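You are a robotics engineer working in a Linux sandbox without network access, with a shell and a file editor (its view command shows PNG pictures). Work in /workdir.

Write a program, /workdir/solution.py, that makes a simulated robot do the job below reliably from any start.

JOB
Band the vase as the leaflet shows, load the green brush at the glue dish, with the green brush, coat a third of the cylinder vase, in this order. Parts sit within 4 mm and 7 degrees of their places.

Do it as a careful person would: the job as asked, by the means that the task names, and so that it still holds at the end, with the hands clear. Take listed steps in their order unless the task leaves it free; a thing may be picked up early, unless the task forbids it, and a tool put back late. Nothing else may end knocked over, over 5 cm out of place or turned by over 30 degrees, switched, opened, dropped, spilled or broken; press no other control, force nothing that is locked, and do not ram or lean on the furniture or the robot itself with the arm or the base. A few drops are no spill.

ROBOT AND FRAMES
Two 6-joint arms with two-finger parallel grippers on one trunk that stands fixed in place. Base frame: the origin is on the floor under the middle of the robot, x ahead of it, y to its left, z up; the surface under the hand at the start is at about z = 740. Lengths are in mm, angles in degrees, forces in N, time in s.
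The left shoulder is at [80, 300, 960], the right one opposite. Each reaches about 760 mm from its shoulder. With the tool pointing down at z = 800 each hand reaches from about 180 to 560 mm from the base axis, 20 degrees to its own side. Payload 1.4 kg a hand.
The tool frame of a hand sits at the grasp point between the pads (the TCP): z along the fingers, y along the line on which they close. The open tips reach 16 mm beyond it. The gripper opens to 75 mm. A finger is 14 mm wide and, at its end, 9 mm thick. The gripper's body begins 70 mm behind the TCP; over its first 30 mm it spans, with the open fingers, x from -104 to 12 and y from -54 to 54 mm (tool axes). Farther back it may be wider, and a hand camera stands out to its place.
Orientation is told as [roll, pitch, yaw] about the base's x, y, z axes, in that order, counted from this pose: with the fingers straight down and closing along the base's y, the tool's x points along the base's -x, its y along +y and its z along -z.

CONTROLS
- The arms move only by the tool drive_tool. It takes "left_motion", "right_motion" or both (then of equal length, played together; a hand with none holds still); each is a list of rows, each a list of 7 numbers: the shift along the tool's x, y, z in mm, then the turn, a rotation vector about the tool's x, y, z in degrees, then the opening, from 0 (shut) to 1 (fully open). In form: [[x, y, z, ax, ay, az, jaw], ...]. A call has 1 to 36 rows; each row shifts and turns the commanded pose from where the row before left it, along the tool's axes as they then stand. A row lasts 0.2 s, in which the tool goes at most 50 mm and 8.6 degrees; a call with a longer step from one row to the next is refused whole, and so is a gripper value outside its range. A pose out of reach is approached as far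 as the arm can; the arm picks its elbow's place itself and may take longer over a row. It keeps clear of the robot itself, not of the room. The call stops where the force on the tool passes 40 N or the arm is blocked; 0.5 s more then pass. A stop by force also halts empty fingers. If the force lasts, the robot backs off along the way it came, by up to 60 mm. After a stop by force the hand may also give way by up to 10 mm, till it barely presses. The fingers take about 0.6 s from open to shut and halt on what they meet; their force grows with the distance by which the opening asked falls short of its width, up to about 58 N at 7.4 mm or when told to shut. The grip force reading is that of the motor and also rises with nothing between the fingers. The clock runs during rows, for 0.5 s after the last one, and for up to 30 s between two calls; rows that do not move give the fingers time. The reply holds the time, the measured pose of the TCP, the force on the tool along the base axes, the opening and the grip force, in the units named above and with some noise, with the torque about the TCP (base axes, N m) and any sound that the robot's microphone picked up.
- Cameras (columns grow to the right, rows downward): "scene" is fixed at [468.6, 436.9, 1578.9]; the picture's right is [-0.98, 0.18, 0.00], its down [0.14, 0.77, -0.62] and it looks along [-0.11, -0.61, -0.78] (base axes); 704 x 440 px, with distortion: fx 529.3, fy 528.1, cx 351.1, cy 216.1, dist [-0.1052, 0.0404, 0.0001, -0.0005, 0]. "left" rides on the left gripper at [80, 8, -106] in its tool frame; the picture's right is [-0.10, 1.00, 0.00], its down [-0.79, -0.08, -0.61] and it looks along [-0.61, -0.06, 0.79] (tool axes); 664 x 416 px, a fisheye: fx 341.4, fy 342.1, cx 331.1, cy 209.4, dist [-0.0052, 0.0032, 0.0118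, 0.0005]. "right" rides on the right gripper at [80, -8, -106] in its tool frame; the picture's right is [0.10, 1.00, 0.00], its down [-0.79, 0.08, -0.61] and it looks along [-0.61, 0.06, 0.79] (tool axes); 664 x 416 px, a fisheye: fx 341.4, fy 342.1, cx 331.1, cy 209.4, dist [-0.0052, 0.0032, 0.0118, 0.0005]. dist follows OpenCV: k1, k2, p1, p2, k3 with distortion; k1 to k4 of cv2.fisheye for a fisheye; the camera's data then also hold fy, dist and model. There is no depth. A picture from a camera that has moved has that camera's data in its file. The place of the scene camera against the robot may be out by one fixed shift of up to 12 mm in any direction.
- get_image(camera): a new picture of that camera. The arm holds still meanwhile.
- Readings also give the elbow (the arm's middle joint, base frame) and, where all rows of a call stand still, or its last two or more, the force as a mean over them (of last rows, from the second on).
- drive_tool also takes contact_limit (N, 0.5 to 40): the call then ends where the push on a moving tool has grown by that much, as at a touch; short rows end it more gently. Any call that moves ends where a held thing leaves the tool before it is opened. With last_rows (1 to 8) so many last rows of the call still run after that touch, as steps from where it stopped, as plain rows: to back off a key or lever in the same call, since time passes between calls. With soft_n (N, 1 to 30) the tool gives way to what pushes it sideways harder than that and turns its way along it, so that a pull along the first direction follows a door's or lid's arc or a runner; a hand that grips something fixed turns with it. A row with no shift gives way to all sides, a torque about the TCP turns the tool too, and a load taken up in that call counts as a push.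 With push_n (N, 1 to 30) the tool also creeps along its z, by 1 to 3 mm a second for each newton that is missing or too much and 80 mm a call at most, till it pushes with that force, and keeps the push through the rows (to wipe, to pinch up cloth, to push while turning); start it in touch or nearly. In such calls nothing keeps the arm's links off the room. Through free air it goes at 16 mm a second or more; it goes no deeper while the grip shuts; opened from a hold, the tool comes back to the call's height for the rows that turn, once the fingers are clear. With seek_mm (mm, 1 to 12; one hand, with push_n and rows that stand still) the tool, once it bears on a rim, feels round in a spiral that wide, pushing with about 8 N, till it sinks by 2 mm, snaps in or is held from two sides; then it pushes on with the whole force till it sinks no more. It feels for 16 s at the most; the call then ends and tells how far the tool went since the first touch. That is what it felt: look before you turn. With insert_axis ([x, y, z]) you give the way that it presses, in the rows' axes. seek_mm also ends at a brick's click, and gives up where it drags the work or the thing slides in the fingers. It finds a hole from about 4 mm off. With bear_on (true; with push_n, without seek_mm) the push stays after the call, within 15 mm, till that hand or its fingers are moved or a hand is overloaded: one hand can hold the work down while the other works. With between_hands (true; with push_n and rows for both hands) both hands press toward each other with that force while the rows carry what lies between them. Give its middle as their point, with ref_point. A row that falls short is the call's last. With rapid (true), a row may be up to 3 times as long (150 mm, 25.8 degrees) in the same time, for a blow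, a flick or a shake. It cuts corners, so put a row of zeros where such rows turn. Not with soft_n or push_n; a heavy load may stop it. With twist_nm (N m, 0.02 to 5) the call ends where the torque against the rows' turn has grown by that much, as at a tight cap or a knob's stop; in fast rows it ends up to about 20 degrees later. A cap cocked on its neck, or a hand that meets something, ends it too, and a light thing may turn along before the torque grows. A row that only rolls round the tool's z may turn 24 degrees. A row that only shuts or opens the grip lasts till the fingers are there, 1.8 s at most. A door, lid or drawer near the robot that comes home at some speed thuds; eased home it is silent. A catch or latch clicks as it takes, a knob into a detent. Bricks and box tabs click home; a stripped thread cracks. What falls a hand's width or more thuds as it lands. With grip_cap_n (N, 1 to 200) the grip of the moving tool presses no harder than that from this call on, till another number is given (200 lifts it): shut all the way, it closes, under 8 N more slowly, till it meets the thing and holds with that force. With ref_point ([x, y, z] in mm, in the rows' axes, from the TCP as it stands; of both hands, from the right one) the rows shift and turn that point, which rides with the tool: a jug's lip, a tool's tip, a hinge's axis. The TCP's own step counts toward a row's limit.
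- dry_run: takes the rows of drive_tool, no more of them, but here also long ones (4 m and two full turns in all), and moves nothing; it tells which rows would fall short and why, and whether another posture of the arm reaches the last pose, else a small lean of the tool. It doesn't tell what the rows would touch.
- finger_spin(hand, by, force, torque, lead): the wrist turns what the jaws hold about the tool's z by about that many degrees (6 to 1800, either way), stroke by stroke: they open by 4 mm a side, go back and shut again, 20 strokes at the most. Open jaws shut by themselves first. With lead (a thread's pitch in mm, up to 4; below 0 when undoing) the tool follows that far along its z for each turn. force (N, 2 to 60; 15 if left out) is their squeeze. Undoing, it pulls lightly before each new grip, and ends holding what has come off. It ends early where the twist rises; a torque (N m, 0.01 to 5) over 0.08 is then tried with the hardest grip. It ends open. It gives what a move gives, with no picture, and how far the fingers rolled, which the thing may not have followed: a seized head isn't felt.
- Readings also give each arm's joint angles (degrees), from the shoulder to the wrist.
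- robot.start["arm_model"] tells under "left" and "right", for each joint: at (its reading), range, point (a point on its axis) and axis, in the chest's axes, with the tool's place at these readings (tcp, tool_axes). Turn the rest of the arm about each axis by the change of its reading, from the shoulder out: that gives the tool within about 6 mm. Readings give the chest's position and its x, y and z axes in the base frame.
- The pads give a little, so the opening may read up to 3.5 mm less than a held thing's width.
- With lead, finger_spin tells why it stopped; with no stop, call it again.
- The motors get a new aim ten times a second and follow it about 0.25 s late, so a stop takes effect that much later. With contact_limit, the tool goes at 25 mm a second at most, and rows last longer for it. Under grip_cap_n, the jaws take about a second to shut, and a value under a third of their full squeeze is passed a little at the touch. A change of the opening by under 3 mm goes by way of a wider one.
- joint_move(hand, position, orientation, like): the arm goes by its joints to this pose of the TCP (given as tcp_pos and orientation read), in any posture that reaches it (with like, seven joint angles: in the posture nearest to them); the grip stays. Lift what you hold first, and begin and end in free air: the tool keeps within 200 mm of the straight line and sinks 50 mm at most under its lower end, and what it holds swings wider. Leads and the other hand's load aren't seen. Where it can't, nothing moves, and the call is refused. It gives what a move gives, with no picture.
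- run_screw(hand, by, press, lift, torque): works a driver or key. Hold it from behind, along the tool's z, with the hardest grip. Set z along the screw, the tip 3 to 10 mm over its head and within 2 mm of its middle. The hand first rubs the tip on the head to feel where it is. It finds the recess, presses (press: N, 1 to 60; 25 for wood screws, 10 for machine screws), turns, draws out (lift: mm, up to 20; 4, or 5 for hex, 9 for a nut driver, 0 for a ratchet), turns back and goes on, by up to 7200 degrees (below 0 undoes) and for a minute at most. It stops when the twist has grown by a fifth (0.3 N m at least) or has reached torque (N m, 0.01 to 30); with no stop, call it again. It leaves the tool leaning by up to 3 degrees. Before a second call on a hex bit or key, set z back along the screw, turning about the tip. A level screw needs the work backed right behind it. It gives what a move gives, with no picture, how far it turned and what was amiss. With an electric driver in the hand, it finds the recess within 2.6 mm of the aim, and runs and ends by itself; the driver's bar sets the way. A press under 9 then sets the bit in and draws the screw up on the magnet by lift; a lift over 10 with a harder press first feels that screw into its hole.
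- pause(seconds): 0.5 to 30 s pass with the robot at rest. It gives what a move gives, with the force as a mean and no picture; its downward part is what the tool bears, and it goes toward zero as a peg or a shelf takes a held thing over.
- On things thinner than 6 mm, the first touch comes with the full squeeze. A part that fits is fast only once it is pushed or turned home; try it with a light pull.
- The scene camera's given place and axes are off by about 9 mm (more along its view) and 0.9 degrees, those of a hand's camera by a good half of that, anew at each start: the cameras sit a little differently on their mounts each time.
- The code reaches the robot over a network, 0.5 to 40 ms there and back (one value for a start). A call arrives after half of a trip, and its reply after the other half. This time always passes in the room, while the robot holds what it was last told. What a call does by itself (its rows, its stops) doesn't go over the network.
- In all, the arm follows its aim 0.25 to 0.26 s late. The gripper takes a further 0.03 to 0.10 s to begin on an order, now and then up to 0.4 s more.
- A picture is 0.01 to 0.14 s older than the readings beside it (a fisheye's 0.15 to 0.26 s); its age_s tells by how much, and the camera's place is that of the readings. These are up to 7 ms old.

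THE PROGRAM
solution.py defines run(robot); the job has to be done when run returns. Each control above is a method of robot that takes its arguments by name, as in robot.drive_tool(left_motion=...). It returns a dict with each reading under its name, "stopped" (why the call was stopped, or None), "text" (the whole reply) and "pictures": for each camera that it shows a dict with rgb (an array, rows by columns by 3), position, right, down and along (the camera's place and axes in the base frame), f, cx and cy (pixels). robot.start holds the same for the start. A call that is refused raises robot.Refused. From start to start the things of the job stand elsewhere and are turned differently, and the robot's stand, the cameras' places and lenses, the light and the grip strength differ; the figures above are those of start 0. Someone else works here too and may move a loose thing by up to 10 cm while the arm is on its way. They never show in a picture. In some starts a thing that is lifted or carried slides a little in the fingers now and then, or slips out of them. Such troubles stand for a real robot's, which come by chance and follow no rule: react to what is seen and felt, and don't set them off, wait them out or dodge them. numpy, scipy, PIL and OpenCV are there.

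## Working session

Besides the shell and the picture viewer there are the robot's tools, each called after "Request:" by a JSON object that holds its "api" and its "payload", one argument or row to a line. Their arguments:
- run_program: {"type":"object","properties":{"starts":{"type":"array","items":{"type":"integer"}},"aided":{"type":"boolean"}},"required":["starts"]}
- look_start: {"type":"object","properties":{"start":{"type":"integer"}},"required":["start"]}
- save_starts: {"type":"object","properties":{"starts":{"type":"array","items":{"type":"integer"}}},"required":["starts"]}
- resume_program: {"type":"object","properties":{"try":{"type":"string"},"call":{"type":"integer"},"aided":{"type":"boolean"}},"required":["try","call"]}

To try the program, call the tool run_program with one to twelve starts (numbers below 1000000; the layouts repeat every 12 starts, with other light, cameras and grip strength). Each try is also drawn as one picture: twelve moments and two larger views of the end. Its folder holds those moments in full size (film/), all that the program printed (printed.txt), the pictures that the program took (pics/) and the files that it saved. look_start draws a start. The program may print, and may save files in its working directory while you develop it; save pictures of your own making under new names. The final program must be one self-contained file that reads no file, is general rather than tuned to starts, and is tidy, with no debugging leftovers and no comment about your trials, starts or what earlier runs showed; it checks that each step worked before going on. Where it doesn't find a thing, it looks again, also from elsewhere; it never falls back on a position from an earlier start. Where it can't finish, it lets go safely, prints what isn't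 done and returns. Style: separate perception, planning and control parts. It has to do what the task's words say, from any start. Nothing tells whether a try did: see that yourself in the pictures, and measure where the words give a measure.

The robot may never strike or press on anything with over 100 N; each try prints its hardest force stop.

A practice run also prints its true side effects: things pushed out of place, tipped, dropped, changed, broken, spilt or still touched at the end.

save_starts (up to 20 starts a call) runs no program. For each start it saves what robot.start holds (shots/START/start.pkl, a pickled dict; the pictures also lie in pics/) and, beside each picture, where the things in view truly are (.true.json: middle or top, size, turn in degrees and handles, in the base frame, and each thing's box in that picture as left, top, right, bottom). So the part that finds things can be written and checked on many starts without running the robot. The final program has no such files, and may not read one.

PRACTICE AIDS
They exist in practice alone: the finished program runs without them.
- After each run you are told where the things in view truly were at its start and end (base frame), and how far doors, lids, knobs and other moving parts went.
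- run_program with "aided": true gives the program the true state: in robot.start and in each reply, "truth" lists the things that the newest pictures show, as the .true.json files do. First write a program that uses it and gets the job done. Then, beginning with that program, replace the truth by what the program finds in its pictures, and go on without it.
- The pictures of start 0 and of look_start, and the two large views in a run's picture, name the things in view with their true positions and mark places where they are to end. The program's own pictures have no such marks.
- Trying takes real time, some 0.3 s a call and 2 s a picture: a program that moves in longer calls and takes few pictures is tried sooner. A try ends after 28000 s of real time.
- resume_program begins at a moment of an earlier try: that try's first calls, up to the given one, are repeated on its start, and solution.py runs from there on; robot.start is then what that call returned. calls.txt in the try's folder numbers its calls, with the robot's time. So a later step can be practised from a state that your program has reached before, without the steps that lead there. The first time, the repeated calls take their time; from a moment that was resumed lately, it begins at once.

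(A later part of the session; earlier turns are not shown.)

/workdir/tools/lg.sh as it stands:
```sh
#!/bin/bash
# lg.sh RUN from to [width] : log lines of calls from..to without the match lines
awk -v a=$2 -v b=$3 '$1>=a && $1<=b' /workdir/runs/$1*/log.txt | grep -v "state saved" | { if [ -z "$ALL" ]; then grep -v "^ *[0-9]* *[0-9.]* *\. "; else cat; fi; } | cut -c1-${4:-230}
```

View /tmp/abc.png

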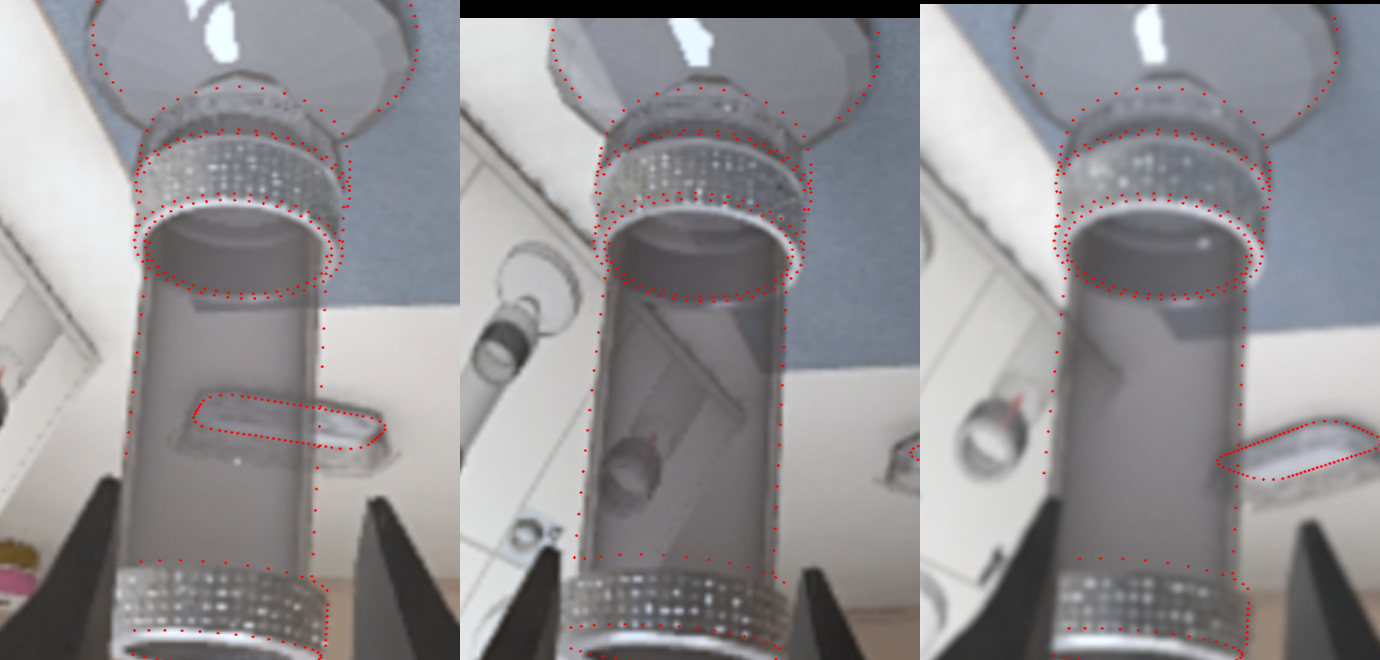

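```bash
cd /workdir; for k in 60 61 62 63 64 65; do echo == $k; python tools/grips.py 033_start$k | cut -c1-170; grep "PRINT\|SOUND\|STOP" runs/033_start$k/log.txt | cut -c1-200; done
```

```text
== 60
V8 n23 vase   r true in tool [ 7.  0. 17.] believed [ 6. -0. 15.] tilt 1/1 open 49.1
  49  124.0 PRINT Setback in 'seat the wide band': the fingers have not closed on the wide band.
  66  162.6 PRINT Setback in 'seat the wide band': a move of the right arm fell short.
  77  184.3 PRINT Setback in 'seat the wide band': a move of the right arm fell short.
  88  205.4 PRINT Setback in 'seat the wide band': a move of the right arm fell short.
  99  225.9 PRINT Setback in 'seat the wide band': a move of the right arm fell short.
 103  234.4 PRINT Not done: seat the wide band; seat the lipped band; take the brush; load the brush; coat a third of the vase; check the banded vase.
 103  234.4 PRINT By the glue that has left the bristles, about 0% of the vase is coated.
== 61
V8 n24 vase   r true in tool [ -6. -14.  10.] believed [-9.  0.  5.] tilt 43/43 open 49.1
V9 n26 vase   r true in tool [-8. -5.  2.] believed [-11.  -0.   3.] tilt 1/0 open 49.1
V35 n87 vase   r true in tool [-6. -1. -1.] believed [-11.  -0.   5.] tilt 3/2 open 49.1
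V69 n168 wide b l true in tool [6. 1. 8.] believed [3. 0. 7.] tilt 1/1 open 56.7
V70 n170 wide b l true in tool [ 2. -1. 12.] believed [ 1.  1. 11.] tilt 2/1 open 56.7
V80 n196 lipped r true in tool [ 2. -1. 11.] believed [0. 0. 9.] tilt 11/11 open 56.5
V97 n240 brush  r true in tool [1. 2. 6.] believed [3. 0. 3.] tilt 4/1 yaw -135/-135 open 10.6
V101 n255 brush  l true in tool [-17.   2.  59.] believed [-14.   0.  62.] tilt 36/33 yaw -90/-91 open 7.2
V102 n259 brush  l true in tool [-14.   0.  62.] believed [-15.   0.  61.] tilt 94/89 yaw -37/-37 open 7.2
V110 n292 brush  l true in tool [-14.   2.  62.] believed [-14.   1.  58.] tilt 78/78 yaw -60/-60 open 7.4
V119 n340 brush  l true in tool [-18.  -1.  64.] believed [-15.   0.  58.] tilt 89/89 yaw -35/-34 open 7.4
V120 n347 brush  l true in tool [-15.   1.  63.] believed [-15.   1.  58.] tilt 88/89 yaw -36/-36 open 7.4
V122 n352 brush  l true in tool [-16.   3.  61.] believed [-16.   0.  58.] tilt 96/84 yaw -101/-101 open 7.4
V124 n362 brush  l true in tool [-16.   1.  61.] believed [-12.   0.  58.] tilt 87/87 yaw -85/-84 open 7.4
V125 n367 brush  l true in tool [-15.   1.  62.] believed [-13.   0.  58.] tilt 98/81 yaw -73/-72 open 7.4
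V126 n372 brush  l true in tool [-14.   1.  61.] believed [-12.  -1.  58.] tilt 91/89 yaw -61/-61 open 7.4
V127 n377 brush  l true in tool [-14.   1.  61.] believed [-15.  -0.  58.] tilt 98/82 yaw -49/-49 open 7.4
V128 n383 brush  l true in tool [-16.   0.  62.] believed [-15.   0.  58.] tilt 95/85 yaw -37/-36 open 7.4
V129 n389 brush  l true in tool [-16.   1.  62.] believed [-15.   0.  58.] tilt 102/79 yaw -25/-24 open 7.4
V130 n395 brush  l true in tool [-17.   0.  61.] believed [-15.   0.  58.] tilt 95/85 yaw -13/-13 open 7.4
V132 n408 brush  l true in tool [-16.   0.  63.] believed [-15.   0.  58.] tilt 87/86 yaw -36/-36 open 7.3
V134 n412 brush  l true in tool [-20.  -2.  64.] believed [-17.  -0.  58.] tilt 86/86 yaw -35/-34 open 7.3
V135 n418 brush  l true in tool [-16.   0.  62.] believed [-17.   0.  58.] tilt 86/84 yaw -36/-36 open 7.3
V137 n422 brush  l true in tool [-20.  -2.  64.] believed [-16.   0.  57.] tilt 86/84 yaw -34/-34 open 7.3
V138 n428 brush  l true in tool [-17.   1.  62.] believed [-17.   0.  57.] tilt 86/84 yaw -36/-36 open 7.3
V155 n509 brush  r true in tool [-5. -2.  2.] believed [-4.  0. -4.] tilt 73/73 yaw -60/-58 open 10.1
  38   90.8 PRINT Setback in 'seat the vase': a move of the right arm fell short.
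  80  130.3 PRINT Setback in 'seat the vase': a move of the right arm fell short.
 520 1006.8 PRINT Setback in 'check the banded vase': the wide band does not sit in its place.
 523 1013.5 PRINT Setback in 'seat the wide band': no hand can move the wide band to a better place.
 525 1045.5 PRINT Setback in 'seat the wide band': no hand can move the wide band to a better place.
 527 1077.3 PRINT Not done: seat the wide band; check the banded vase.
 527 1077.3 PRINT By the glue that has left the bristles, about 41% of the vase is coated.
== 62
V8 n23 pedest r true in tool [17.  1. 23.] believed [15. -0. 24.] tilt 0/0 open 61.6
V13 n40 vase   r true in tool [41. -0. 35.] believed [ 9. -0.  9.] tilt 0/2 open 49.1
V14 n43 vase   r true in tool [45. -0. 38.] believed [12.  0.  9.] tilt 2/4 open 49.1
V34 n88 vase   r true in tool [47. -1. 33.] believed [12.  0.  9.] tilt 11/16 open 49.1
  47  106.9 PRINT Setback in 'seat the vase': the vase and its seat are not both to be seen.
  56  115.2 PRINT Setback in 'seat the vase': the vase and its seat are not both to be seen.
  65  123.2 PRINT Setback in 'seat the vase': the vase and its seat are not both to be seen.
  74  131.0 PRINT Setback in 'seat the vase': the vase and its seat are not both to be seen.
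  83  138.9 PRINT Setback in 'seat the vase': the vase and its seat are not both to be seen.
  94  165.2 PRINT Not done: seat the vase; seat the wide band; seat the lipped band; take the brush; load the brush; coat a third of the vase; check the banded vase.
  94  165.2 PRINT By the glue that has left the bristles, about 0% of the vase is coated.
== 63
V8 n24 vase   r true in tool [ 9.  1. 16.] believed [ 7.  0. 14.] tilt 1/1 open 49.0
V23 n57 wide b l true in tool [6. 1. 9.] believed [ 4. -0. 11.] tilt 1/1 open 56.4
V28 n65 wide b l true in tool [ 7. -2. 10.] believed [ 5. -0.  9.] tilt 1/1 open 56.4
V42 n102 lipped r true in tool [ 3. -0. 11.] believed [ 2. -0. 10.] tilt 13/13 open 56.5
V43 n104 lipped r true in tool [ 4.  1. 10.] believed [-1. -0.  9.] tilt 24/1 open 56.5
V55 n127 lipped r true in tool [ 4. -1. 10.] believed [ 1. -2.  9.] tilt 30/1 open 56.5
V74 n169 lipped r true in tool [ 5. -0. 10.] believed [-10.  -5.  19.] tilt 27/4 open 56.3
 162  296.8 PRINT Setback in 'seat the lipped band': the lipped band and its seat are not both to be seen.
 213  377.6    SOUND (heard: thud)
 217  383.7 PRINT Setback in 'seat the lipped band': the lipped band does not sit in its place.
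== 64
V8 n24 vase   r true in tool [32.  3. 46.] believed [ 7. -0. 17.] tilt 2/1 open 49.2
V27 n66 vase   r true in tool [41.  1. 40.] believed [16.  0. 18.] tilt 5/5 open 49.2
V47 n118 vase   r true in tool [45.  1. 37.] believed [22.  0. 17.] tilt 1/2 open 49.2
V71 n178 wide b r true in tool [-9. 25. 27.] believed [-13.  27.  23.] tilt 5/2 open 1.2
V76 n194 wide b r true in tool [-2. -1.  9.] believed [-4. -0. 10.] tilt 0/1 open 56.4
V89 n227 lipped r true in tool [-6. -3. 12.] believed [-5. -0. 13.] tilt 0/1 open 56.7
  67  120.9 PRINT Setback in 'seat the vase': the vase and its seat are not both to be seen.
 279  526.6     STOP stopped in row 1 (right hand): the force on the tool passed its limit at 40 N (the readings are from after the stop); the commanded pose is now the measured one
 279  526.6 PRINT Setback in 'take the brush': the right arm stopped: stopped in row 1 (right hand): the force on the tool passed its limit at 40 N (the readings are from after the stop); the commande
 294  557.5 PRINT Setback in 'take the brush': the fingers have not closed on the brush.
 308  581.8 PRINT Setback in 'take the brush': no hand can take the brush.
 310  590.2 PRINT Setback in 'take the brush': no hand can take the brush.
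 312  592.4 PRINT Not done: take the brush; load the brush; coat a third of the vase; check the banded vase.
 312  592.4 PRINT By the glue that has left the bristles, about 0% of the vase is coated.
== 65
V8 n24 pedest r true in tool [14. -3. 24.] believed [11. -0. 24.] tilt 0/0 open 61.8
V14 n46 pedest l true in tool [10. -0. 27.] believed [ 8. -0. 28.] tilt 8/8 open 62.0
V19 n63 vase   r true in tool [29. -1. 40.] believed [ 9. -0. 18.] tilt 1/1 open 49.0
V54 n140 vase   r true in tool [33. -2. 39.] believed [22.  0. 25.] tilt 2/4 open 49.0
V66 n164 vase   r true in tool [38. -2. 32.] believed [24.  0. 23.] tilt 1/6 open 49.0
V68 n168 vase   r true in tool [39. -2. 31.] believed [24.  0. 23.] tilt 2/11 open 49.0
V70 n177 vase   r true in tool [57. -2.  5.] believed [24.  0. 23.] tilt 44/1 open 49.0
V71 n179 vase   r true in tool [57. -2.  5.] believed [39.  1. 13.] tilt 44/43 open 49.0
V74 n184 vase   r true in tool [57. -1.  0.] believed [41.  1. 13.] tilt 5/4 open 49.0
V78 n199 vase   r true in tool [60. -1.  8.] believed [46. -1.  7.] tilt 74/75 open 49.0
V81 n206 vase   r true in tool [60. -4.  3.] believed [46. -1.  7.] tilt 0/1 open 49.0
  25   71.8    STOP stopped in row 12 (right hand): the held thing left the tool; the commanded pose is now the measured one
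  25   71.8 PRINT Setback in 'stand the pedestal within reach': the right arm stopped: stopped in row 12 (right hand): the held thing left the tool; the commanded pose is now the measured one.
 173  275.2    STOP stopped in row 25 (right hand): the arm was blocked; the commanded pose is now the measured one
 173  275.2 PRINT Setback in 'seat the vase': the right arm stopped: stopped in row 25 (right hand): the arm was blocked; the commanded pose is now the measured one.
 185  291.8 PRINT Setback in 'seat the vase': the vase and its seat are not both to be seen.
 193  303.4 PRINT Setback in 'seat the vase': the pedestal is not where it was.
 235  403.4 PRINT Setback in 'seat the wide band': the fingers have not closed on the wide band.
 240  413.4 PRINT Not done: find the things; seat the wide band; seat the lipped band; take the brush; load the brush; coat a third of the vase; check the banded vase.
 240  413.4 PRINT By the glue that has left the bristles, about 0% of the vase is coated.
```

```bash
cd /workdir; for k in 66 67 68 69 70 71; do echo == $k; python tools/grips.py 033_start$k | cut -c1-170; grep "PRINT\|SOUND\|STOP" runs/033_start$k/log.txt | cut -c1-200; done
```

```text
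== 66
V8 n23 vase   r true in tool [6. 1. 2.] believed [ 3. -0.  2.] tilt 1/1 open 49.3
V21 n54 wide b r true in tool [ 7. -1.  9.] believed [ 4.  0. 10.] tilt 0/1 open 56.3
V34 n84 lipped r true in tool [ 3.  0. 13.] believed [ 3. -0. 12.] tilt 1/1 open 56.8
V45 n111 brush  r true in tool [ 3. -1.  5.] believed [3. 0. 3.] tilt 1/0 yaw -141/-141 open 10.2
V49 n124 brush  l true in tool [-17.  -0.  62.] believed [-14.   0.  61.] tilt 34/35 yaw -88/-90 open 7.5
V52 n131 brush  l true in tool [-14.  -2.  62.] believed [-14.  -0.  60.] tilt 89/90 yaw -41/-41 open 7.5
V67 n193 brush  l true in tool [-17.   0.  62.] believed [-15.   0.  55.] tilt 71/74 yaw -11/-12 open 7.2
V70 n209 brush  l true in tool [-18.   1.  62.] believed [-15.   0.  54.] tilt 99/79 yaw -102/-103 open 7.2
V71 n215 brush  l true in tool [-18.   1.  61.] believed [-12.   1.  55.] tilt 86/89 yaw -101/-101 open 7.3
V74 n226 brush  l true in tool [-17.  -3.  62.] believed [-14.   0.  55.] tilt 85/87 yaw -41/-42 open 7.3
V77 n236 brush  l true in tool [-17.  -1.  61.] believed [-14.   0.  55.] tilt 92/86 yaw -96/-96 open 7.3
V78 n241 brush  l true in tool [-17.  -1.  61.] believed [-12.   1.  55.] tilt 85/87 yaw -84/-85 open 7.3
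V79 n247 brush  l true in tool [-16.  -1.  61.] believed [-12.   1.  55.] tilt 92/85 yaw -71/-73 open 7.3
V80 n254 brush  l true in tool [-15.  -1.  62.] believed [-10.   1.  54.] tilt 85/87 yaw -35/-36 open 7.3
V86 n274 brush  l true in tool [-14.  -1.  62.] believed [-15.   0.  55.] tilt 97/82 yaw -48/-49 open 7.3
V87 n280 brush  l true in tool [-16.   0.  61.] believed [-14.   0.  54.] tilt 83/85 yaw -43/-44 open 7.3
V88 n285 brush  l true in tool [-19.  -0.  62.] believed [-15.   0.  54.] tilt 101/78 yaw -23/-25 open 7.3
V89 n291 brush  l true in tool [-17.  -2.  61.] believed [-14.   0.  55.] tilt 89/90 yaw -20/-21 open 7.3
V101 n340 brush  l true in tool [-15.  -1.  64.] believed [-13.   1.  55.] tilt 85/86 yaw -35/-36 open 7.3
V103 n344 brush  l true in tool [-15.  -1.  60.] believed [-14.   0.  55.] tilt 85/86 yaw -65/-66 open 7.3
V108 n372 brush  l true in tool [-18.   2.  61.] believed [-14.   0.  55.] tilt 72/71 yaw -5/-6 open 7.3
V110 n384 brush  l true in tool [-17.  -1.  61.] believed [-13.   0.  55.] tilt 99/81 yaw -96/-97 open 7.3
V111 n390 brush  l true in tool [-20.  -0.  60.] believed [-11.   1.  55.] tilt 84/84 yaw -103/-103 open 7.1
V112 n397 brush  l true in tool [-15.  -1.  63.] believed [-12.   1.  55.] tilt 86/84 yaw -35/-36 open 7.1
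V114 n402 brush  l true in tool [-17.  -1.  60.] believed [-14.   0.  54.] tilt 86/86 yaw -31/-32 open 7.1
V115 n408 brush  l true in tool [-15.  -0.  63.] believed [-14.   0.  54.] tilt 85/85 yaw -35/-36 open 7.1
V117 n412 brush  l true in tool [-17.  -1.  61.] believed [-14.   0.  54.] tilt 93/88 yaw -90/-91 open 7.1
V118 n418 brush  l true in tool [-16.  -0.  61.] believed [-11.   1.  54.] tilt 84/84 yaw -78/-79 open 7.1
V123 n444 brush  l true in tool [-20.   1.  61.] believed [-14.   0.  54.] tilt 101/80 yaw -18/-19 open 7.1
V124 n450 brush  l true in tool [-19.   0.  60.] believed [-14.   0.  54.] tilt 88/87 yaw -14/-15 open 7.1
V125 n457 brush  l true in tool [-15.   0.  63.] believed [-13.   0.  54.] tilt 85/84 yaw -36/-36 open 7.1
V130 n474 brush  r true in tool [2. 0. 3.] believed [3. 0. 3.] tilt 68/67 yaw -47/-48 open 10.6
 483 1073.0 PRINT Setback in 'check the banded vase': the wide band does not sit in its place.
 486 1079.6 PRINT Setback in 'seat the wide band': no hand can move the wide band to a better place.
 488 1111.5 PRINT Setback in 'seat the wide band': no hand can move the wide band to a better place.
 490 1143.3 PRINT Setback in 'seat the wide band': no hand can move the wide band to a better place.
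 492 1175.1 PRINT Setback in 'seat the wide band': no hand can move the wide band to a better place.
 494 1207.0 PRINT Not done: seat the wide band; check the banded vase.
 494 1207.0 PRINT By the glue that has left the bristles, about 38% of the vase is coated.
== 67
V12 n33 vase   r true in tool [10.  1. 14.] believed [ 7.  0. 12.] tilt 1/1 open 49.4
V13 n35 vase   r true in tool [ 7. -0. 15.] believed [ 7.  0. 10.] tilt 1/1 open 49.4
V25 n64 wide b r true in tool [ 5. -4.  9.] believed [ 3.  0. 10.] tilt 1/1 open 56.4
V27 n68 wide b r true in tool [ 5. -0. 11.] believed [6. 0. 7.] tilt 2/2 open 56.4
V38 n94 lipped r true in tool [-1. -3. 12.] believed [-1. -0. 10.] tilt 10/10 open 56.7
V51 n127 brush  r true in tool [-4. -1. 17.] believed [-2.  0. 19.] tilt 2/0 yaw -137/-138 open 10.2
V52 n129 brush  r true in tool [-6.  1. 14.] believed [-7. -0. 18.] tilt 69/70 yaw -71/-72 open 10.2
V55 n141 brush  l true in tool [-10.  -0.  62.] believed [-12.   0.  61.] tilt 69/70 yaw -71/-72 open 7.6
V56 n144 brush  l true in tool [-9. -1. 65.] believed [-11.  -0.  61.] tilt 78/90 yaw -36/-36 open 6.9
V58 n148 brush  l true in tool [-8. -2. 59.] believed [-10.  -0.  60.] tilt 79/89 yaw -18/-19 open 6.9
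V59 n154 brush  l true in tool [-9. -3. 63.] believed [-8.  1. 60.] tilt 77/88 yaw -34/-36 open 6.9
V61 n159 brush  l true in tool [-9.  1. 62.] believed [-10.   0.  60.] tilt 57/81 yaw -98/-100 open 6.9
V65 n181 brush  l true in tool [-8.  1. 64.] believed [-11.  -0.  60.] tilt 46/76 yaw -55/-59 open 6.4
V69 n200 brush  l true in tool [-8. -2. 67.] believed [-9.  0. 59.] tilt 47/72 yaw -7/-12 open 6.1
V73 n218 brush  l true in tool [-7. -1. 66.] believed [-10.  -1.  64.] tilt 57/87 yaw -31/-36 open 6.1
V75 n222 brush  l true in tool [-4. -2. 62.] believed [-13.  -1.  61.] tilt 59/87 yaw -16/-20 open 6.0
V76 n227 brush  l true in tool [-4. -3. 65.] believed [-13.  -1.  61.] tilt 43/67 yaw -42/-47 open 6.0
V79 n239 brush  r true in tool [-8.  1.  5.] believed [-9.  0. 12.] tilt 43/68 yaw -42/-44 open 8.6
V80 n241 brush  r true in tool [-7. -1.  9.] believed [-11.  -1.   4.] tilt 35/1 yaw -135/-138 open 8.6
 181  384.5 PRINT Setback in 'coat a third of the vase': the brush does not sit in the fingers as it should.
 190  401.8 PRINT Setback in 'coat a third of the vase': the brush does not sit in the fingers as it should.
 200  420.0 PRINT Setback in 'coat a third of the vase': the brush does not sit in the fingers as it should.
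 213  445.6 PRINT Setback in 'see how much glue has gone on': the brush does not sit in the fingers as it should.
 222  461.5 PRINT Setback in 'load the brush': the brush does not sit in the fingers as it should.
 246  518.0 PRINT Not done: load the brush; coat a third of the vase; put the brush back; check the banded vase.
 246  518.0 PRINT By the glue that has left the bristles, about 0% of the vase is coated.
== 68
V8 n23 pedest l true in tool [14. -1. 27.] believed [12. -0. 26.] tilt 7/7 open 61.2
V9 n25 pedest l true in tool [17. -1. 30.] believed [12. -0. 26.] tilt 1/0 open 61.2
V13 n39 vase   r true in tool [ 5. -1. 20.] believed [ 4. -0. 17.] tilt 0/0 open 49.3
V24 n67 wide b r true in tool [ 3.  1. 10.] believed [ 1. -0. 10.] tilt 1/1 open 56.3
V39 n103 lipped r true in tool [ 4.  2. 10.] believed [ 2. -0. 10.] tilt 1/1 open 56.9
V54 n142 brush  r true in tool [-1. -1. 20.] believed [ 0. -0. 13.] tilt 5/9 yaw 66/65 open 10.3
V58 n155 brush  l true in tool [-15.  -2.  68.] believed [-12.   0.  61.] tilt 66/65 yaw -14/-14 open 7.0
V64 n174 brush  l true in tool [-16.  -0.  69.] believed [-18.  -1.  71.] tilt 92/86 yaw -87/-87 open 7.1
V65 n181 brush  l true in tool [-16.  -1.  68.] believed [-13.   0.  70.] tilt 89/89 yaw -37/-37 open 7.1
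V72 n206 brush  l true in tool [-15.   1.  68.] believed [-20.  -1.  72.] tilt 76/80 yaw -59/-59 open 7.0
V79 n244 brush  l true in tool [-18.   1.  69.] believed [-17.  -2.  72.] tilt 92/83 yaw -91/-90 open 7.1
V80 n251 brush  l true in tool [-17.  -1.  69.] believed [-19.  -2.  72.] tilt 87/89 yaw -36/-36 open 7.0
V85 n266 brush  l true in tool [-17.   0.  68.] believed [-17.  -1.  71.] tilt 92/83 yaw -96/-96 open 7.0
V86 n271 brush  l true in tool [-16.   0.  69.] believed [-15.   0.  72.] tilt 85/90 yaw -85/-85 open 6.9
V87 n276 brush  l true in tool [-15.   1.  68.] believed [-14.   0.  72.] tilt 97/79 yaw -72/-73 open 6.9
V88 n282 brush  l true in tool [-15.   0.  68.] believed [-15.   0.  72.] tilt 90/86 yaw -60/-60 open 6.9
V89 n287 brush  l true in tool [-15.  -0.  67.] believed [-16.  -1.  71.] tilt 97/79 yaw -48/-49 open 6.9
V90 n293 brush  l true in tool [-16.  -0.  68.] believed [-16.  -1.  71.] tilt 94/83 yaw -36/-37 open 6.9
V91 n299 brush  l true in tool [-15.  -1.  68.] believed [-16.  -1.  71.] tilt 101/75 yaw -24/-24 open 6.5
V92 n305 brush  l true in tool [-15.  -0.  67.] believed [-15.  -0.  71.] tilt 94/83 yaw -12/-13 open 6.4
V94 n318 brush  l true in tool [-16.  -1.  68.] believed [-15.   0.  71.] tilt 86/89 yaw -36/-36 open 6.5
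V125 n443 brush  l true in tool [-16.   0.  69.] believed [-17.  -0.  70.] tilt 97/81 yaw -97/-97 open 6.6
V126 n448 brush  l true in tool [-16.   1.  68.] believed [-14.   1.  70.] tilt 87/89 yaw -94/-95 open 6.6
V127 n453 brush  l true in tool [-15.   1.  68.] believed [-13.   1.  70.] tilt 92/86 yaw -90/-90 open 6.6
V128 n458 brush  l true in tool [-15.   1.  68.] believed [-12.   1.  70.] tilt 84/86 yaw -78/-79 open 6.6
V131 n469 brush  l true in tool [-15.  -3.  68.] believed [-15.  -0.  69.] tilt 86/87 yaw -14/-15 open 6.6
V134 n479 brush  l true in tool [-15.   1.  69.] believed [-15.  -0.  68.] tilt 97/81 yaw -67/-67 open 6.6
V135 n485 brush  l true in tool [-14.   1.  68.] believed [-16.   0.  68.] tilt 89/89 yaw -54/-55 open 6.6
V136 n491 brush  l true in tool [-14.   0.  68.] believed [-15.  -0.  68.] tilt 93/85 yaw -50/-50 open 6.6
V138 n503 brush  l true in tool [-14.   0.  68.] believed [-14.   0.  67.] tilt 101/79 yaw -18/-18 open 6.6
V139 n509 brush  l true in tool [-14.   0.  68.] believed [-14.   0.  67.] tilt 89/89 yaw -14/-14 open 6.6
V145 n533 brush  r true in tool [ 5. -2. 18.] believed [ 7. -0. 14.] tilt 64/66 yaw -10/-8 open 10.4
 103  216.9 PRINT Setback in 'seat the lipped band': the lipped band does not sit in the fingers as it should.
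 542 1218.4 PRINT Setback in 'check the banded vase': the wide band does not sit in its place.
== 69
V8 n24 vase   r true in tool [12.  2. 16.] believed [ 8.  0. 12.] tilt 1/1 open 49.0
V23 n65 wide b r true in tool [ 4. -2. 10.] believed [2. 0. 9.] tilt 1/1 open 55.9
V30 n78 wide b r true in tool [ 3.  1. 12.] believed [3. 0. 9.] tilt 1/1 open 55.9
V46 n120 lipped r true in tool [ 3. -1. 13.] believed [ 2. -0. 13.] tilt 0/1 open 56.3
V57 n147 brush  r true in tool [2. 0. 4.] believed [ 1. -0.  3.] tilt 2/1 yaw -138/-139 open 10.6
V58 n149 brush  r true in tool [ 1.  1. -1.] believed [ 1. -0.  2.] tilt 83/74 yaw -35/-58 open 9.7
V59 n152 brush  r true in tool [ 1.  1. -0.] believed [ 2. -0.  5.] tilt 83/83 yaw -35/-40 open 9.7
V61 n161 brush  l true in tool [-14.  -3.  70.] believed [-14.   0.  62.] tilt 81/85 yaw -36/-37 open 6.6
V64 n168 brush  l true in tool [-12.   0.  64.] believed [-13.   0.  66.] tilt 78/90 yaw -10/-11 open 6.5
V65 n174 brush  l true in tool [-11.  -2.  71.] believed [-13.  -1.  66.] tilt 73/88 yaw -35/-36 open 7.0
V68 n180 brush  l true in tool [-14.  -1.  67.] believed [-15.  -1.  73.] tilt 73/89 yaw -86/-87 open 7.0
V69 n186 brush  l true in tool [-10.  -3.  72.] believed [-11.   0.  73.] tilt 66/89 yaw -34/-37 open 6.7
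V71 n190 brush  l true in tool [-11.   0.  65.] believed [-14.  -0.  68.] tilt 67/89 yaw -8/-11 open 6.7
V72 n196 brush  l true in tool [-10.  -2.  72.] believed [-13.  -0.  68.] tilt 62/88 yaw -32/-36 open 6.3
V74 n200 brush  l true in tool [-14.  -0.  68.] believed [-15.   0.  66.] tilt 52/81 yaw -79/-83 open 6.3
V75 n206 brush  l true in tool [-10.  -3.  72.] believed [-12.   0.  67.] tilt 58/89 yaw -35/-37 open 6.3
V77 n210 brush  l true in tool [-11.   0.  65.] believed [-14.  -0.  69.] tilt 61/90 yaw -10/-12 open 6.3
V78 n216 brush  l true in tool [-10.  -2.  72.] believed [-14.  -1.  70.] tilt 59/88 yaw -33/-36 open 6.3
V80 n220 brush  l true in tool [-13.  -2.  69.] believed [-9.  0. 67.] tilt 57/89 yaw -70/-71 open 6.3
V82 n233 brush  l true in tool [-6. -2. 74.] believed [-9. -1. 68.] tilt 53/89 yaw -35/-36 open 6.0
  45  109.3 PRINT Setback in 'seat the wide band': the wide band is not where it was.
  90  191.3 PRINT Setback in 'seat the wide band': a move of the right arm fell short.
 236  500.4    STOP stopped in row 9 (left hand): the held thing left the tool; the commanded pose is now the measured one
 236  500.4    SOUND (heard: thud)
 236  500.4 PRINT Setback in 'load the brush': the left arm stopped: stopped in row 9 (left hand): the held thing left the tool; the commanded pose is now the measured one.
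 248  520.5 PRINT Setback in 'take the brush': no hand can take the brush.
 250  528.7 PRINT Setback in 'take the brush': no hand can take the brush.
 252  530.9 PRINT Not done: take the brush; load the brush; coat a third of the vase; check the banded vase.
 252  530.9 PRINT By the glue that has left the bristles, about 8% of the vase is coated.
== 70
V8 n24 pedest l true in tool [13.  1. 27.] believed [10. -0. 27.] tilt 7/8 open 61.9
V13 n42 vase   l true in tool [14. -1. 11.] believed [11. -0. 10.] tilt 1/1 open 49.2
V24 n71 wide b r true in tool [ 7. -3.  8.] believed [ 4. -0. 10.] tilt 1/1 open 56.2
V25 n73 wide b r true in tool [ 4. -1. 10.] believed [ 3.  0. 12.] tilt 3/1 open 56.2
V37 n103 lipped r true in tool [ 3.  0. 13.] believed [ 3. -0. 10.] tilt 1/1 open 56.0
V44 n116 lipped r true in tool [ 6. -0. 19.] believed [ 3.  0. 11.] tilt 1/1 open 56.1
V52 n141 brush  r true in tool [ 9.  2. 13.] believed [9. 0. 8.] tilt 5/2 yaw 155/155 open 10.1
V53 n143 brush  r true in tool [ 8. -0. 11.] believed [11. -0.  7.] tilt 38/42 yaw -35/-35 open 10.1
V56 n154 brush  l true in tool [-13.  -0.  67.] believed [-13.   0.  62.] tilt 37/41 yaw -35/-39 open 7.3
V59 n161 brush  l true in tool [-13.  -1.  66.] believed [-16.  -1.  69.] tilt 81/89 yaw -29/-29 open 6.5
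V62 n171 brush  l true in tool [-15.   0.  69.] believed [-14.  -1.  69.] tilt 70/89 yaw -88/-88 open 6.4
V63 n176 brush  l true in tool [-15.  -0.  68.] believed [-13.  -2.  69.] tilt 51/83 yaw -82/-83 open 6.0
V69 n210 brush  l true in tool [-11.  -0.  70.] believed [-11.  -0.  69.] tilt 45/75 yaw -10/-11 open 5.9
V72 n225 brush  l true in tool [-14.   1.  71.] believed [-8. -0. 69.] tilt 71/75 yaw -91/-90 open 5.9
V73 n231 brush  l true in tool [-11.  -2.  70.] believed [-14.   1.  69.] tilt 56/89 yaw -36/-36 open 5.9
V75 n235 brush  l true in tool [-12.  -1.  69.] believed [-12.  -0.  71.] tilt 63/89 yaw -29/-30 open 5.9
V76 n241 brush  l true in tool [-11.  -0.  70.] believed [-10.  -0.  71.] tilt 55/89 yaw -36/-36 open 5.9
V78 n245 brush  l true in tool [-11.  -1.  70.] believed [-15.  -0.  68.] tilt 63/90 yaw -30/-29 open 5.9
V79 n251 brush  l true in tool [-11.  -1.  71.] believed [-11.   0.  69.] tilt 54/90 yaw -37/-36 open 5.9
V81 n255 brush  l true in tool [-11.   1.  72.] believed [-13.  -1.  70.] tilt 64/78 yaw -96/-96 open 5.9
V82 n261 brush  l true in tool [-12.  -1.  71.] believed [-13.  -1.  71.] tilt 54/89 yaw -36/-36 open 5.9
V84 n265 brush  l true in tool [-12.  -0.  70.] believed [-13.  -1.  73.] tilt 62/90 yaw -28/-30 open 5.9
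V85 n271 brush  l true in tool [-11.   0.  72.] believed [-12.   0.  73.] tilt 53/89 yaw -35/-36 open 5.9
 221  484.3 PRINT Setback in 'coat a third of the vase': the brush does not sit in the fingers as it should.
 274  612.4   STOP stopped in row 9 (left hand): the held thing left the tool; the commanded pose is now the measured one
 274  612.4   SOUND (heard: thud)
 274  612.4 PRINT Setback in 'coat a third of the vase': the left arm stopped: stopped in row 9 (left hand): the held thing left the tool; the commanded pose is now the measured one.
 286  632.1 PRINT Setback in 'take the brush': no hand can take the brush.
 288  640.3 PRINT Setback in 'take the brush': no hand can take the brush.
 290  642.9 PRINT Setback in 'take the brush': no hand can take the brush.
 292  645.6 PRINT Not done: take the brush; coat a third of the vase; check the banded vase.
 292  645.6 PRINT By the glue that has left the bristles, about 10% of the vase is coated.
== 71
```

```bash
cd /workdir; ls runs/033_start66/state_*.pkl | sort -t_ -k3 -n | head -12; tools/lg.sh 033_start66 100 132 200; sed -n 100,110p runs/033_start66/calls.txt | cut -c1-150
```

```text
runs/033_start66/state_3.pkl
runs/033_start66/state_14.pkl
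runs/033_start66/state_42.pkl
runs/033_start66/state_73.pkl
runs/033_start66/state_100.pkl
runs/033_start66/state_124.pkl
runs/033_start66/state_139.pkl
runs/033_start66/state_144.pkl
runs/033_start66/state_149.pkl
runs/033_start66/state_154.pkl
runs/033_start66/state_164.pkl
runs/033_start66/state_169.pkl
 100  194.6    (board not matched)
 100  194.6  look left V42
 100  194.6  check_seat (V41 V42) lipped band = True <500.8,-150.5,931.4 t0.4 y0>
 100  194.6 > take_brush
 101  199.1  go left <275.0,320.0,985.0 t0.0 y180> = None err [0.05 1.57 0.52 0.41 0.37 0.07] q [  6.  -3. 107.  76.  90.   6.]
 102  202.2  go right <275.0,-320.0,985.0 t0.0 y180> = None err [-1.39 -1.4   0.44 -0.2   0.64  0.15] q [ -5.  -0. 105.  78.  87.  -4.]
 102  202.2  plan_handover = (<305.0,73.5,882.2 t34.3 y-89> Grasp(left tilt90 [-13.77   0.    61.06] off70 open40)) cpu5.8
 102  202.2  > take brush Grasp(right tilt19 [1.89 0.   3.36] off60 open34)
 102  202.2   > close_on brush Grasp(right tilt19 [1.89 0.   3.36] off60 open34)
 103  209.9    grip Arm 34.00 = None 33.90
 104  214.3    go right <437.2,-7.3,834.2 t18.0 y-141> = None err [-2.29  0.68 -2.24 -0.03  0.52 -0.01] q [37. 46. 74. 44. 86. -0.]
 105  214.3    look right V43
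 105  214.3    confirm (V43) brush None = True <450.5,2.8,772.8 t1.2 y-141>
 106  216.3    slide right <443.2,-3.4,807.9 t18.2 y-141> 60 = None err [-0.72 -0.04 -1.83 -0.35  0.14 -0.07] q [36. 50. 74. 40. 86. -1.]
 107  216.3    look right V44
 107  216.3    confirm (V44) brush None = True <449.4,3.6,773.6 t0.8 y-141>
 108  218.5    slide right <450.0,4.1,777.3 t18.0 y-141> 40.00 = None err [ 1.05 -0.31 -0.07  0.15 -0.07 -0.01] q [37. 55. 71. 38. 87. -0.]
 109  219.6    grip Arm 0 = None 10.20
 110  221.5   slide right <451.0,3.8,812.5 t18.1 y-141> = None err [ 1.37  1.37  2.47  0.35 -0.45 -0.  ] q [37. 51. 69. 43. 87. -0.]
 111  221.5   look right V45 glas:[498.0, -143.0, 780.0]t0 cyli:[498.0, -143.0, 870.0]t0 gree:[450.0, 11.0, 809.0]t1
 111  221.5   in_hand (V45) brush <452.4,5.1,814.9 t18.7 y-141> <2.5,0.0,3.3 t18.9 y-0> (2.50 1.00 2.50 1.50 4.00 1.50) = <1.9,-0.3,4.2 t18.7 y0>
 111  221.5  > hand_over right (Grasp(left tilt90 [-13.77   0.    61.06] off70 open40) Grasp(left tilt90 [-13.77   0.    61.06] off70 open40))
 111  221.5   plan_handover = (<305.0,73.5,882.2 t34.3 y-89> Grasp(left tilt90 [-13.77   0.    61.06] off70 open40)) cpu8.0
 112  233.3   go right <303.3,71.7,886.1 t51.8 y-81> = None err [ 0.79  1.52  2.87  0.19 -0.18 -0.15] q [ 54.  14. 126.  -9.  74. -28.]
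 113  233.3   look right V46 glas:[498.0, -143.0, 780.0]t0 cyli:[498.0, -143.0, 870.0]t0 gree:[304.0, 81.0, 884.0]t34
 113  233.3   in_hand (V46) brush <304.1,73.2,889.0 t52.1 y-81> <1.9,-0.3,4.2 t18.7 y0> (2.50 1.00 2.50 1.50 4.00 1.50) = <1.9,-0.1,3.9 t18.8 y-0>
 113  233.3   > close_on brush Grasp(left tilt90 [-13.77   0.    61.06] off70 open40) arr(6, 6)
 114  234.5    grip Arm 40.00 = None 40.00
 115  238.9    go left <312.5,186.8,954.3 t57.1 y164> = None err [-2.05  1.6  -2.72  0.71  0.4  -0.38] q [  3.  19. 106.  75. 145.  34.]
 116  238.9    look left V47
 116  238.9    confirm (V47) brush arr(6, 6) = True <304.5,75.6,884.4 t34.1 y-89>
 117  240.9    slide left <306.9,161.7,936.1 t57.3 y164> 60 = None err [-0.7   0.98 -0.08  0.11 -0.23 -0.19] q [ -2.  18. 112.  64. 147.  27.]
 118  240.9    look left V48
 118  240.9    confirm (V48) brush arr(6, 6) = True <302.9,75.9,884.0 t34.9 y-90>
 119  243.3    slide left <300.0,129.8,915.7 t56.5 y163> 40.00 = None err [-0.53  0.16 -0.77 -0.15  0.07  0.08] q [ -8.  17. 117.  50. 147.  16.]
 120  244.4    grip Arm 0 = None 7.50
 121  245.5   grip Arm 34.00 = None 33.20
 121  245.5   > withdraw right 75.00
 123  252.5   go right <275.0,-320.0,985.0 t0.0 y180> = None err [-1.11 -0.02  0.47 -0.02  0.01  0.17] q [ -5.  -1. 106.  78.  87.  -3.]
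 124  252.5   look left V49 glas:[498.0, -143.0, 780.0]t0 cyli:[498.0, -143.0, 870.0]t0 gree:[304.0, 81.0, 884.0]t34
 124  252.5   in_hand (V49) brush <299.9,129.7,915.3 t56.7 y163> <-14.2,0.0,60.8 t90.0 y-180> (2.00 1.00 0.00 1.50 3.00 1.00) = <-15.1,-0.7,60.4 t89.5 y-177>
 124  252.5 > load
 124  252.5  > examine
 127  259.9     (board not matched)
 127  259.9   look right V50
 127  259.9   in_hand (V50) brush <299.7,52.8,1065.0 t58.4 y145> <-15.1,-0.7,60.4 t89.5 y-177> (3.00 0.30 5.00 0.30 4.00 1.00) = <-16.0,-0.8,60.3 t89.5 y-177>
 127  259.9   RAW [74.5  50.25 29.87] [179. 161. 146.]
 127  259.9   bristle_tint = -0.91
 128  263.5   go right <275.0,-320.0,985.0 t0.0 y180> = None err [-0.69 -0.91 -0.45 -0.24 -0.05  0.27] q [ -5.  -1. 106.  77.  87.  -4.]
 129  263.5   look left V51 glas:[498.0, -143.0, 780.0]t0 cyli:[498.0, -143.0, 870.0]t0 gree:[345.0, 24.0, 1046.0]t89
 129  263.5   in_hand (V51) brush <299.5,52.6,1065.0 t58.4 y145> <-16.0,-0.8,60.3 t89.5 y-177> (2.00 1.00 0.00 1.50 3.00 1.00) = <-13.7,-0.2,60.4 t89.5 y-177>
 129  263.5  examine = -0.91
 129  263.5  > dip 1
 129  263.5   plan_dip = <-13.2,9.0,10.0 t37.0 y146>
 130  268.5   go left <633.7,245.5,894.1 t42.0 y139> = None err [ 1.24 -0.4  -0.58  0.04 -0.03  0.52] q [  0.  48.  62.  34. 116.  32.]
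 131  268.5   look left V52
 131  268.5   confirm (V52) glue dish None = True <723.0,167.7,739.8 t0.3 y173>
 131  268.5   in_hand (V52) brush <635.0,244.5,891.1 t41.8 y140> <-13.7,-0.2,60.4 t89.5 y-177> (2.00 1.00 0.00 1.50 3.00 1.00) = <-13.6,0.2,60.4 t89.3 y-177>
 132  271.1   slide left (<632.5,245.7,883.1 t42.1 y139> <632.5,245.7,848.1 t42.1 y139>) 40 = None err [ 0.69 -1.59  1.36 -0.1  -0.1  -0.2 ] q [  0.  50.  70.  25. 116.  33.]
100 194.6 s get_image
101 199.1 s drive_tool
102 202.2 s drive_tool
103 209.9 s drive_tool
104 214.3 s drive_tool
105 214.3 s get_image
106 216.3 s drive_tool
107 216.3 s get_image
108 218.5 s drive_tool
109 219.6 s drive_tool
110 221.5 s drive_tool
```

```bash
cd /workdir; python tools/show.py 033_start63 /tmp/a.png 2 120 40:lipped:8 41:lipped:8 42:lipped:8 43:lipped:8 44:lipped:8 45:lipped:8; tools/lg.sh 033_start63 92 112 200
```

```text
  92  187.2  go right <275.0,-320.0,985.0 t0.0 y180> = None err [ 2.59 -2.88 -1.39 -0.52 -0.6  -0.06] q [ -3.  -2. 107.  76.  91.  -6.]
  92  187.2  plan_grasp = Grasp(right tilt35 [ 6.9   0.   15.56] off60 open75) cpu2.7
  92  187.2  > take lipped band Grasp(right tilt35 [ 6.9   0.   15.56] off60 open75)
  92  187.2   > close_on lipped band Grasp(right tilt35 [ 6.9   0.   15.56] off60 open75)
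  93  190.8    grip Arm 75.00 = None 74.90
  94  195.0    go right <348.6,-305.7,820.5 t21.6 y90> = None err [ 0.83  1.37 -1.8   0.24 -0.02  0.11] q [  4.  17. 125.  42. 111.  92.]
  95  195.0    look right V40
  95  195.0    confirm (V40) lipped band None = True <348.6,-327.5,747.2 t12.9 y0>
  96  197.0    slide right <347.8,-315.6,794.8 t22.1 y90> 60 = None err [ 0.25  1.59 -1.21  0.16  0.09  0.05] q [  3.  19. 129.  33. 112.  90.]
  97  197.0    look right V41
  97  197.0    confirm (V41) lipped band None = True <348.3,-327.2,747.5 t13.0 y0>
  98  199.1    slide right <348.2,-327.7,764.6 t22.0 y90> 40.00 = None err [-0.71 -1.63  1.66  0.07 -0.06 -0.13] q [ -0.  24. 131.  26. 112.  87.]
  99  200.4    slide right <348.2,-327.7,764.6 t22.0 y90> 20.00 = None err [ 2.06  0.83  1.09  0.09 -0.27  0.22] q [  1.  24. 130.  26. 112.  88.]
 100  202.1    grip Arm 0 = None 56.50
 101  204.0   slide right <350.0,-327.2,800.6 t21.9 y90> = None err [ 3.41  0.44  2.41  0.02 -0.49 -0.07] q [  0.  18. 128.  34. 112.  88.]
 102  204.0   look right V42 glas:[458.0, 54.0, 780.0]t0 cyli:[458.0, 55.0, 870.0]t0 lipp:[349.0, -322.0, 792.0]t13
 102  204.0   in_hand (V42) lipped band <353.4,-326.8,803.0 t21.9 y90> <6.8,0.0,16.8 t34.9 y90> (2.50 1.00 2.50 1.50 4.00 1.50) = <5.8,-0.1,12.7 t58.6 y90>
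 103  210.2  go right <459.0,44.0,978.3 t57.5 y-140> = None err [-2.59  1.05 -0.14  0.3  -0.09  0.07] q [ 42.  20. 100.   3.  91.  -1.]
 104  210.2  look right V43 glas:[458.0, 54.0, 780.0]t0 cyli:[458.0, 55.0, 870.0]t0 lipp:[456.0, 56.0, 969.0]t24
 104  210.2  in_hand (V43) lipped band <456.4,45.0,978.1 t57.7 y-140> <5.8,-0.1,12.7 t58.6 y90> (2.50 1.00 2.50 1.50 4.00 1.50) = <7.4,-0.4,12.1 t60.7 y90>
 104  210.2  > watch left [464.43  48.6  944.56] (<459.0,44.4,944.1 t59.6 y-141> <406.7,-0.7,984.5 t59.6 y-141>)
 106  213.6   look left V44
 106  213.6  watch = V44
 106  213.6  confirm (V44) vase None = True <463.8,49.9,799.6 t0.3 y0>
 106  213.6  > insert right
 106  213.6   > line_up right [0. 0. 0.]
 107  213.6    look left V45 glas:[458.0, 54.0, 780.0]t0 cyli:[458.0, 55.0, 870.0]t0 lipp:[456.0, 56.0, 969.0]t24
 108  213.6    look right V46 glas:[458.0, 54.0, 780.0]t0 cyli:[458.0, 55.0, 870.0]t0 lipp:[456.0, 56.0, 969.0]t24
 108  213.6    measure {left:V45 right:V46} <456.9,44.9,978.6 t57.8 y-140> 4.00 = ([  1.25  -1.12 -19.81] [ 2.4  -2.21 -0.01])
 109  216.1    slide right <457.5,43.3,968.5 t61.1 y-141> 25 = None err [-1.47  1.95  3.77 -0.2  -0.07  0.31] q [ 42.  19. 105.  -4.  91.  -1.]
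 110  216.1    look left V47 glas:[458.0, 54.0, 780.0]t0 cyli:[458.0, 55.0, 870.0]t0 lipp:[456.0, 56.0, 964.0]t27
 111  216.1    look right V48 glas:[458.0, 54.0, 780.0]t0 cyli:[458.0, 55.0, 870.0]t0 lipp:[456.0, 56.0, 964.0]t27
 111  216.1    measure {left:V47 right:V48} <456.0,45.3,972.3 t61.0 y-140> 2.00 = ([  0.68  -1.69 -14.16] [ 0.88 -0.57  0.  ])
```

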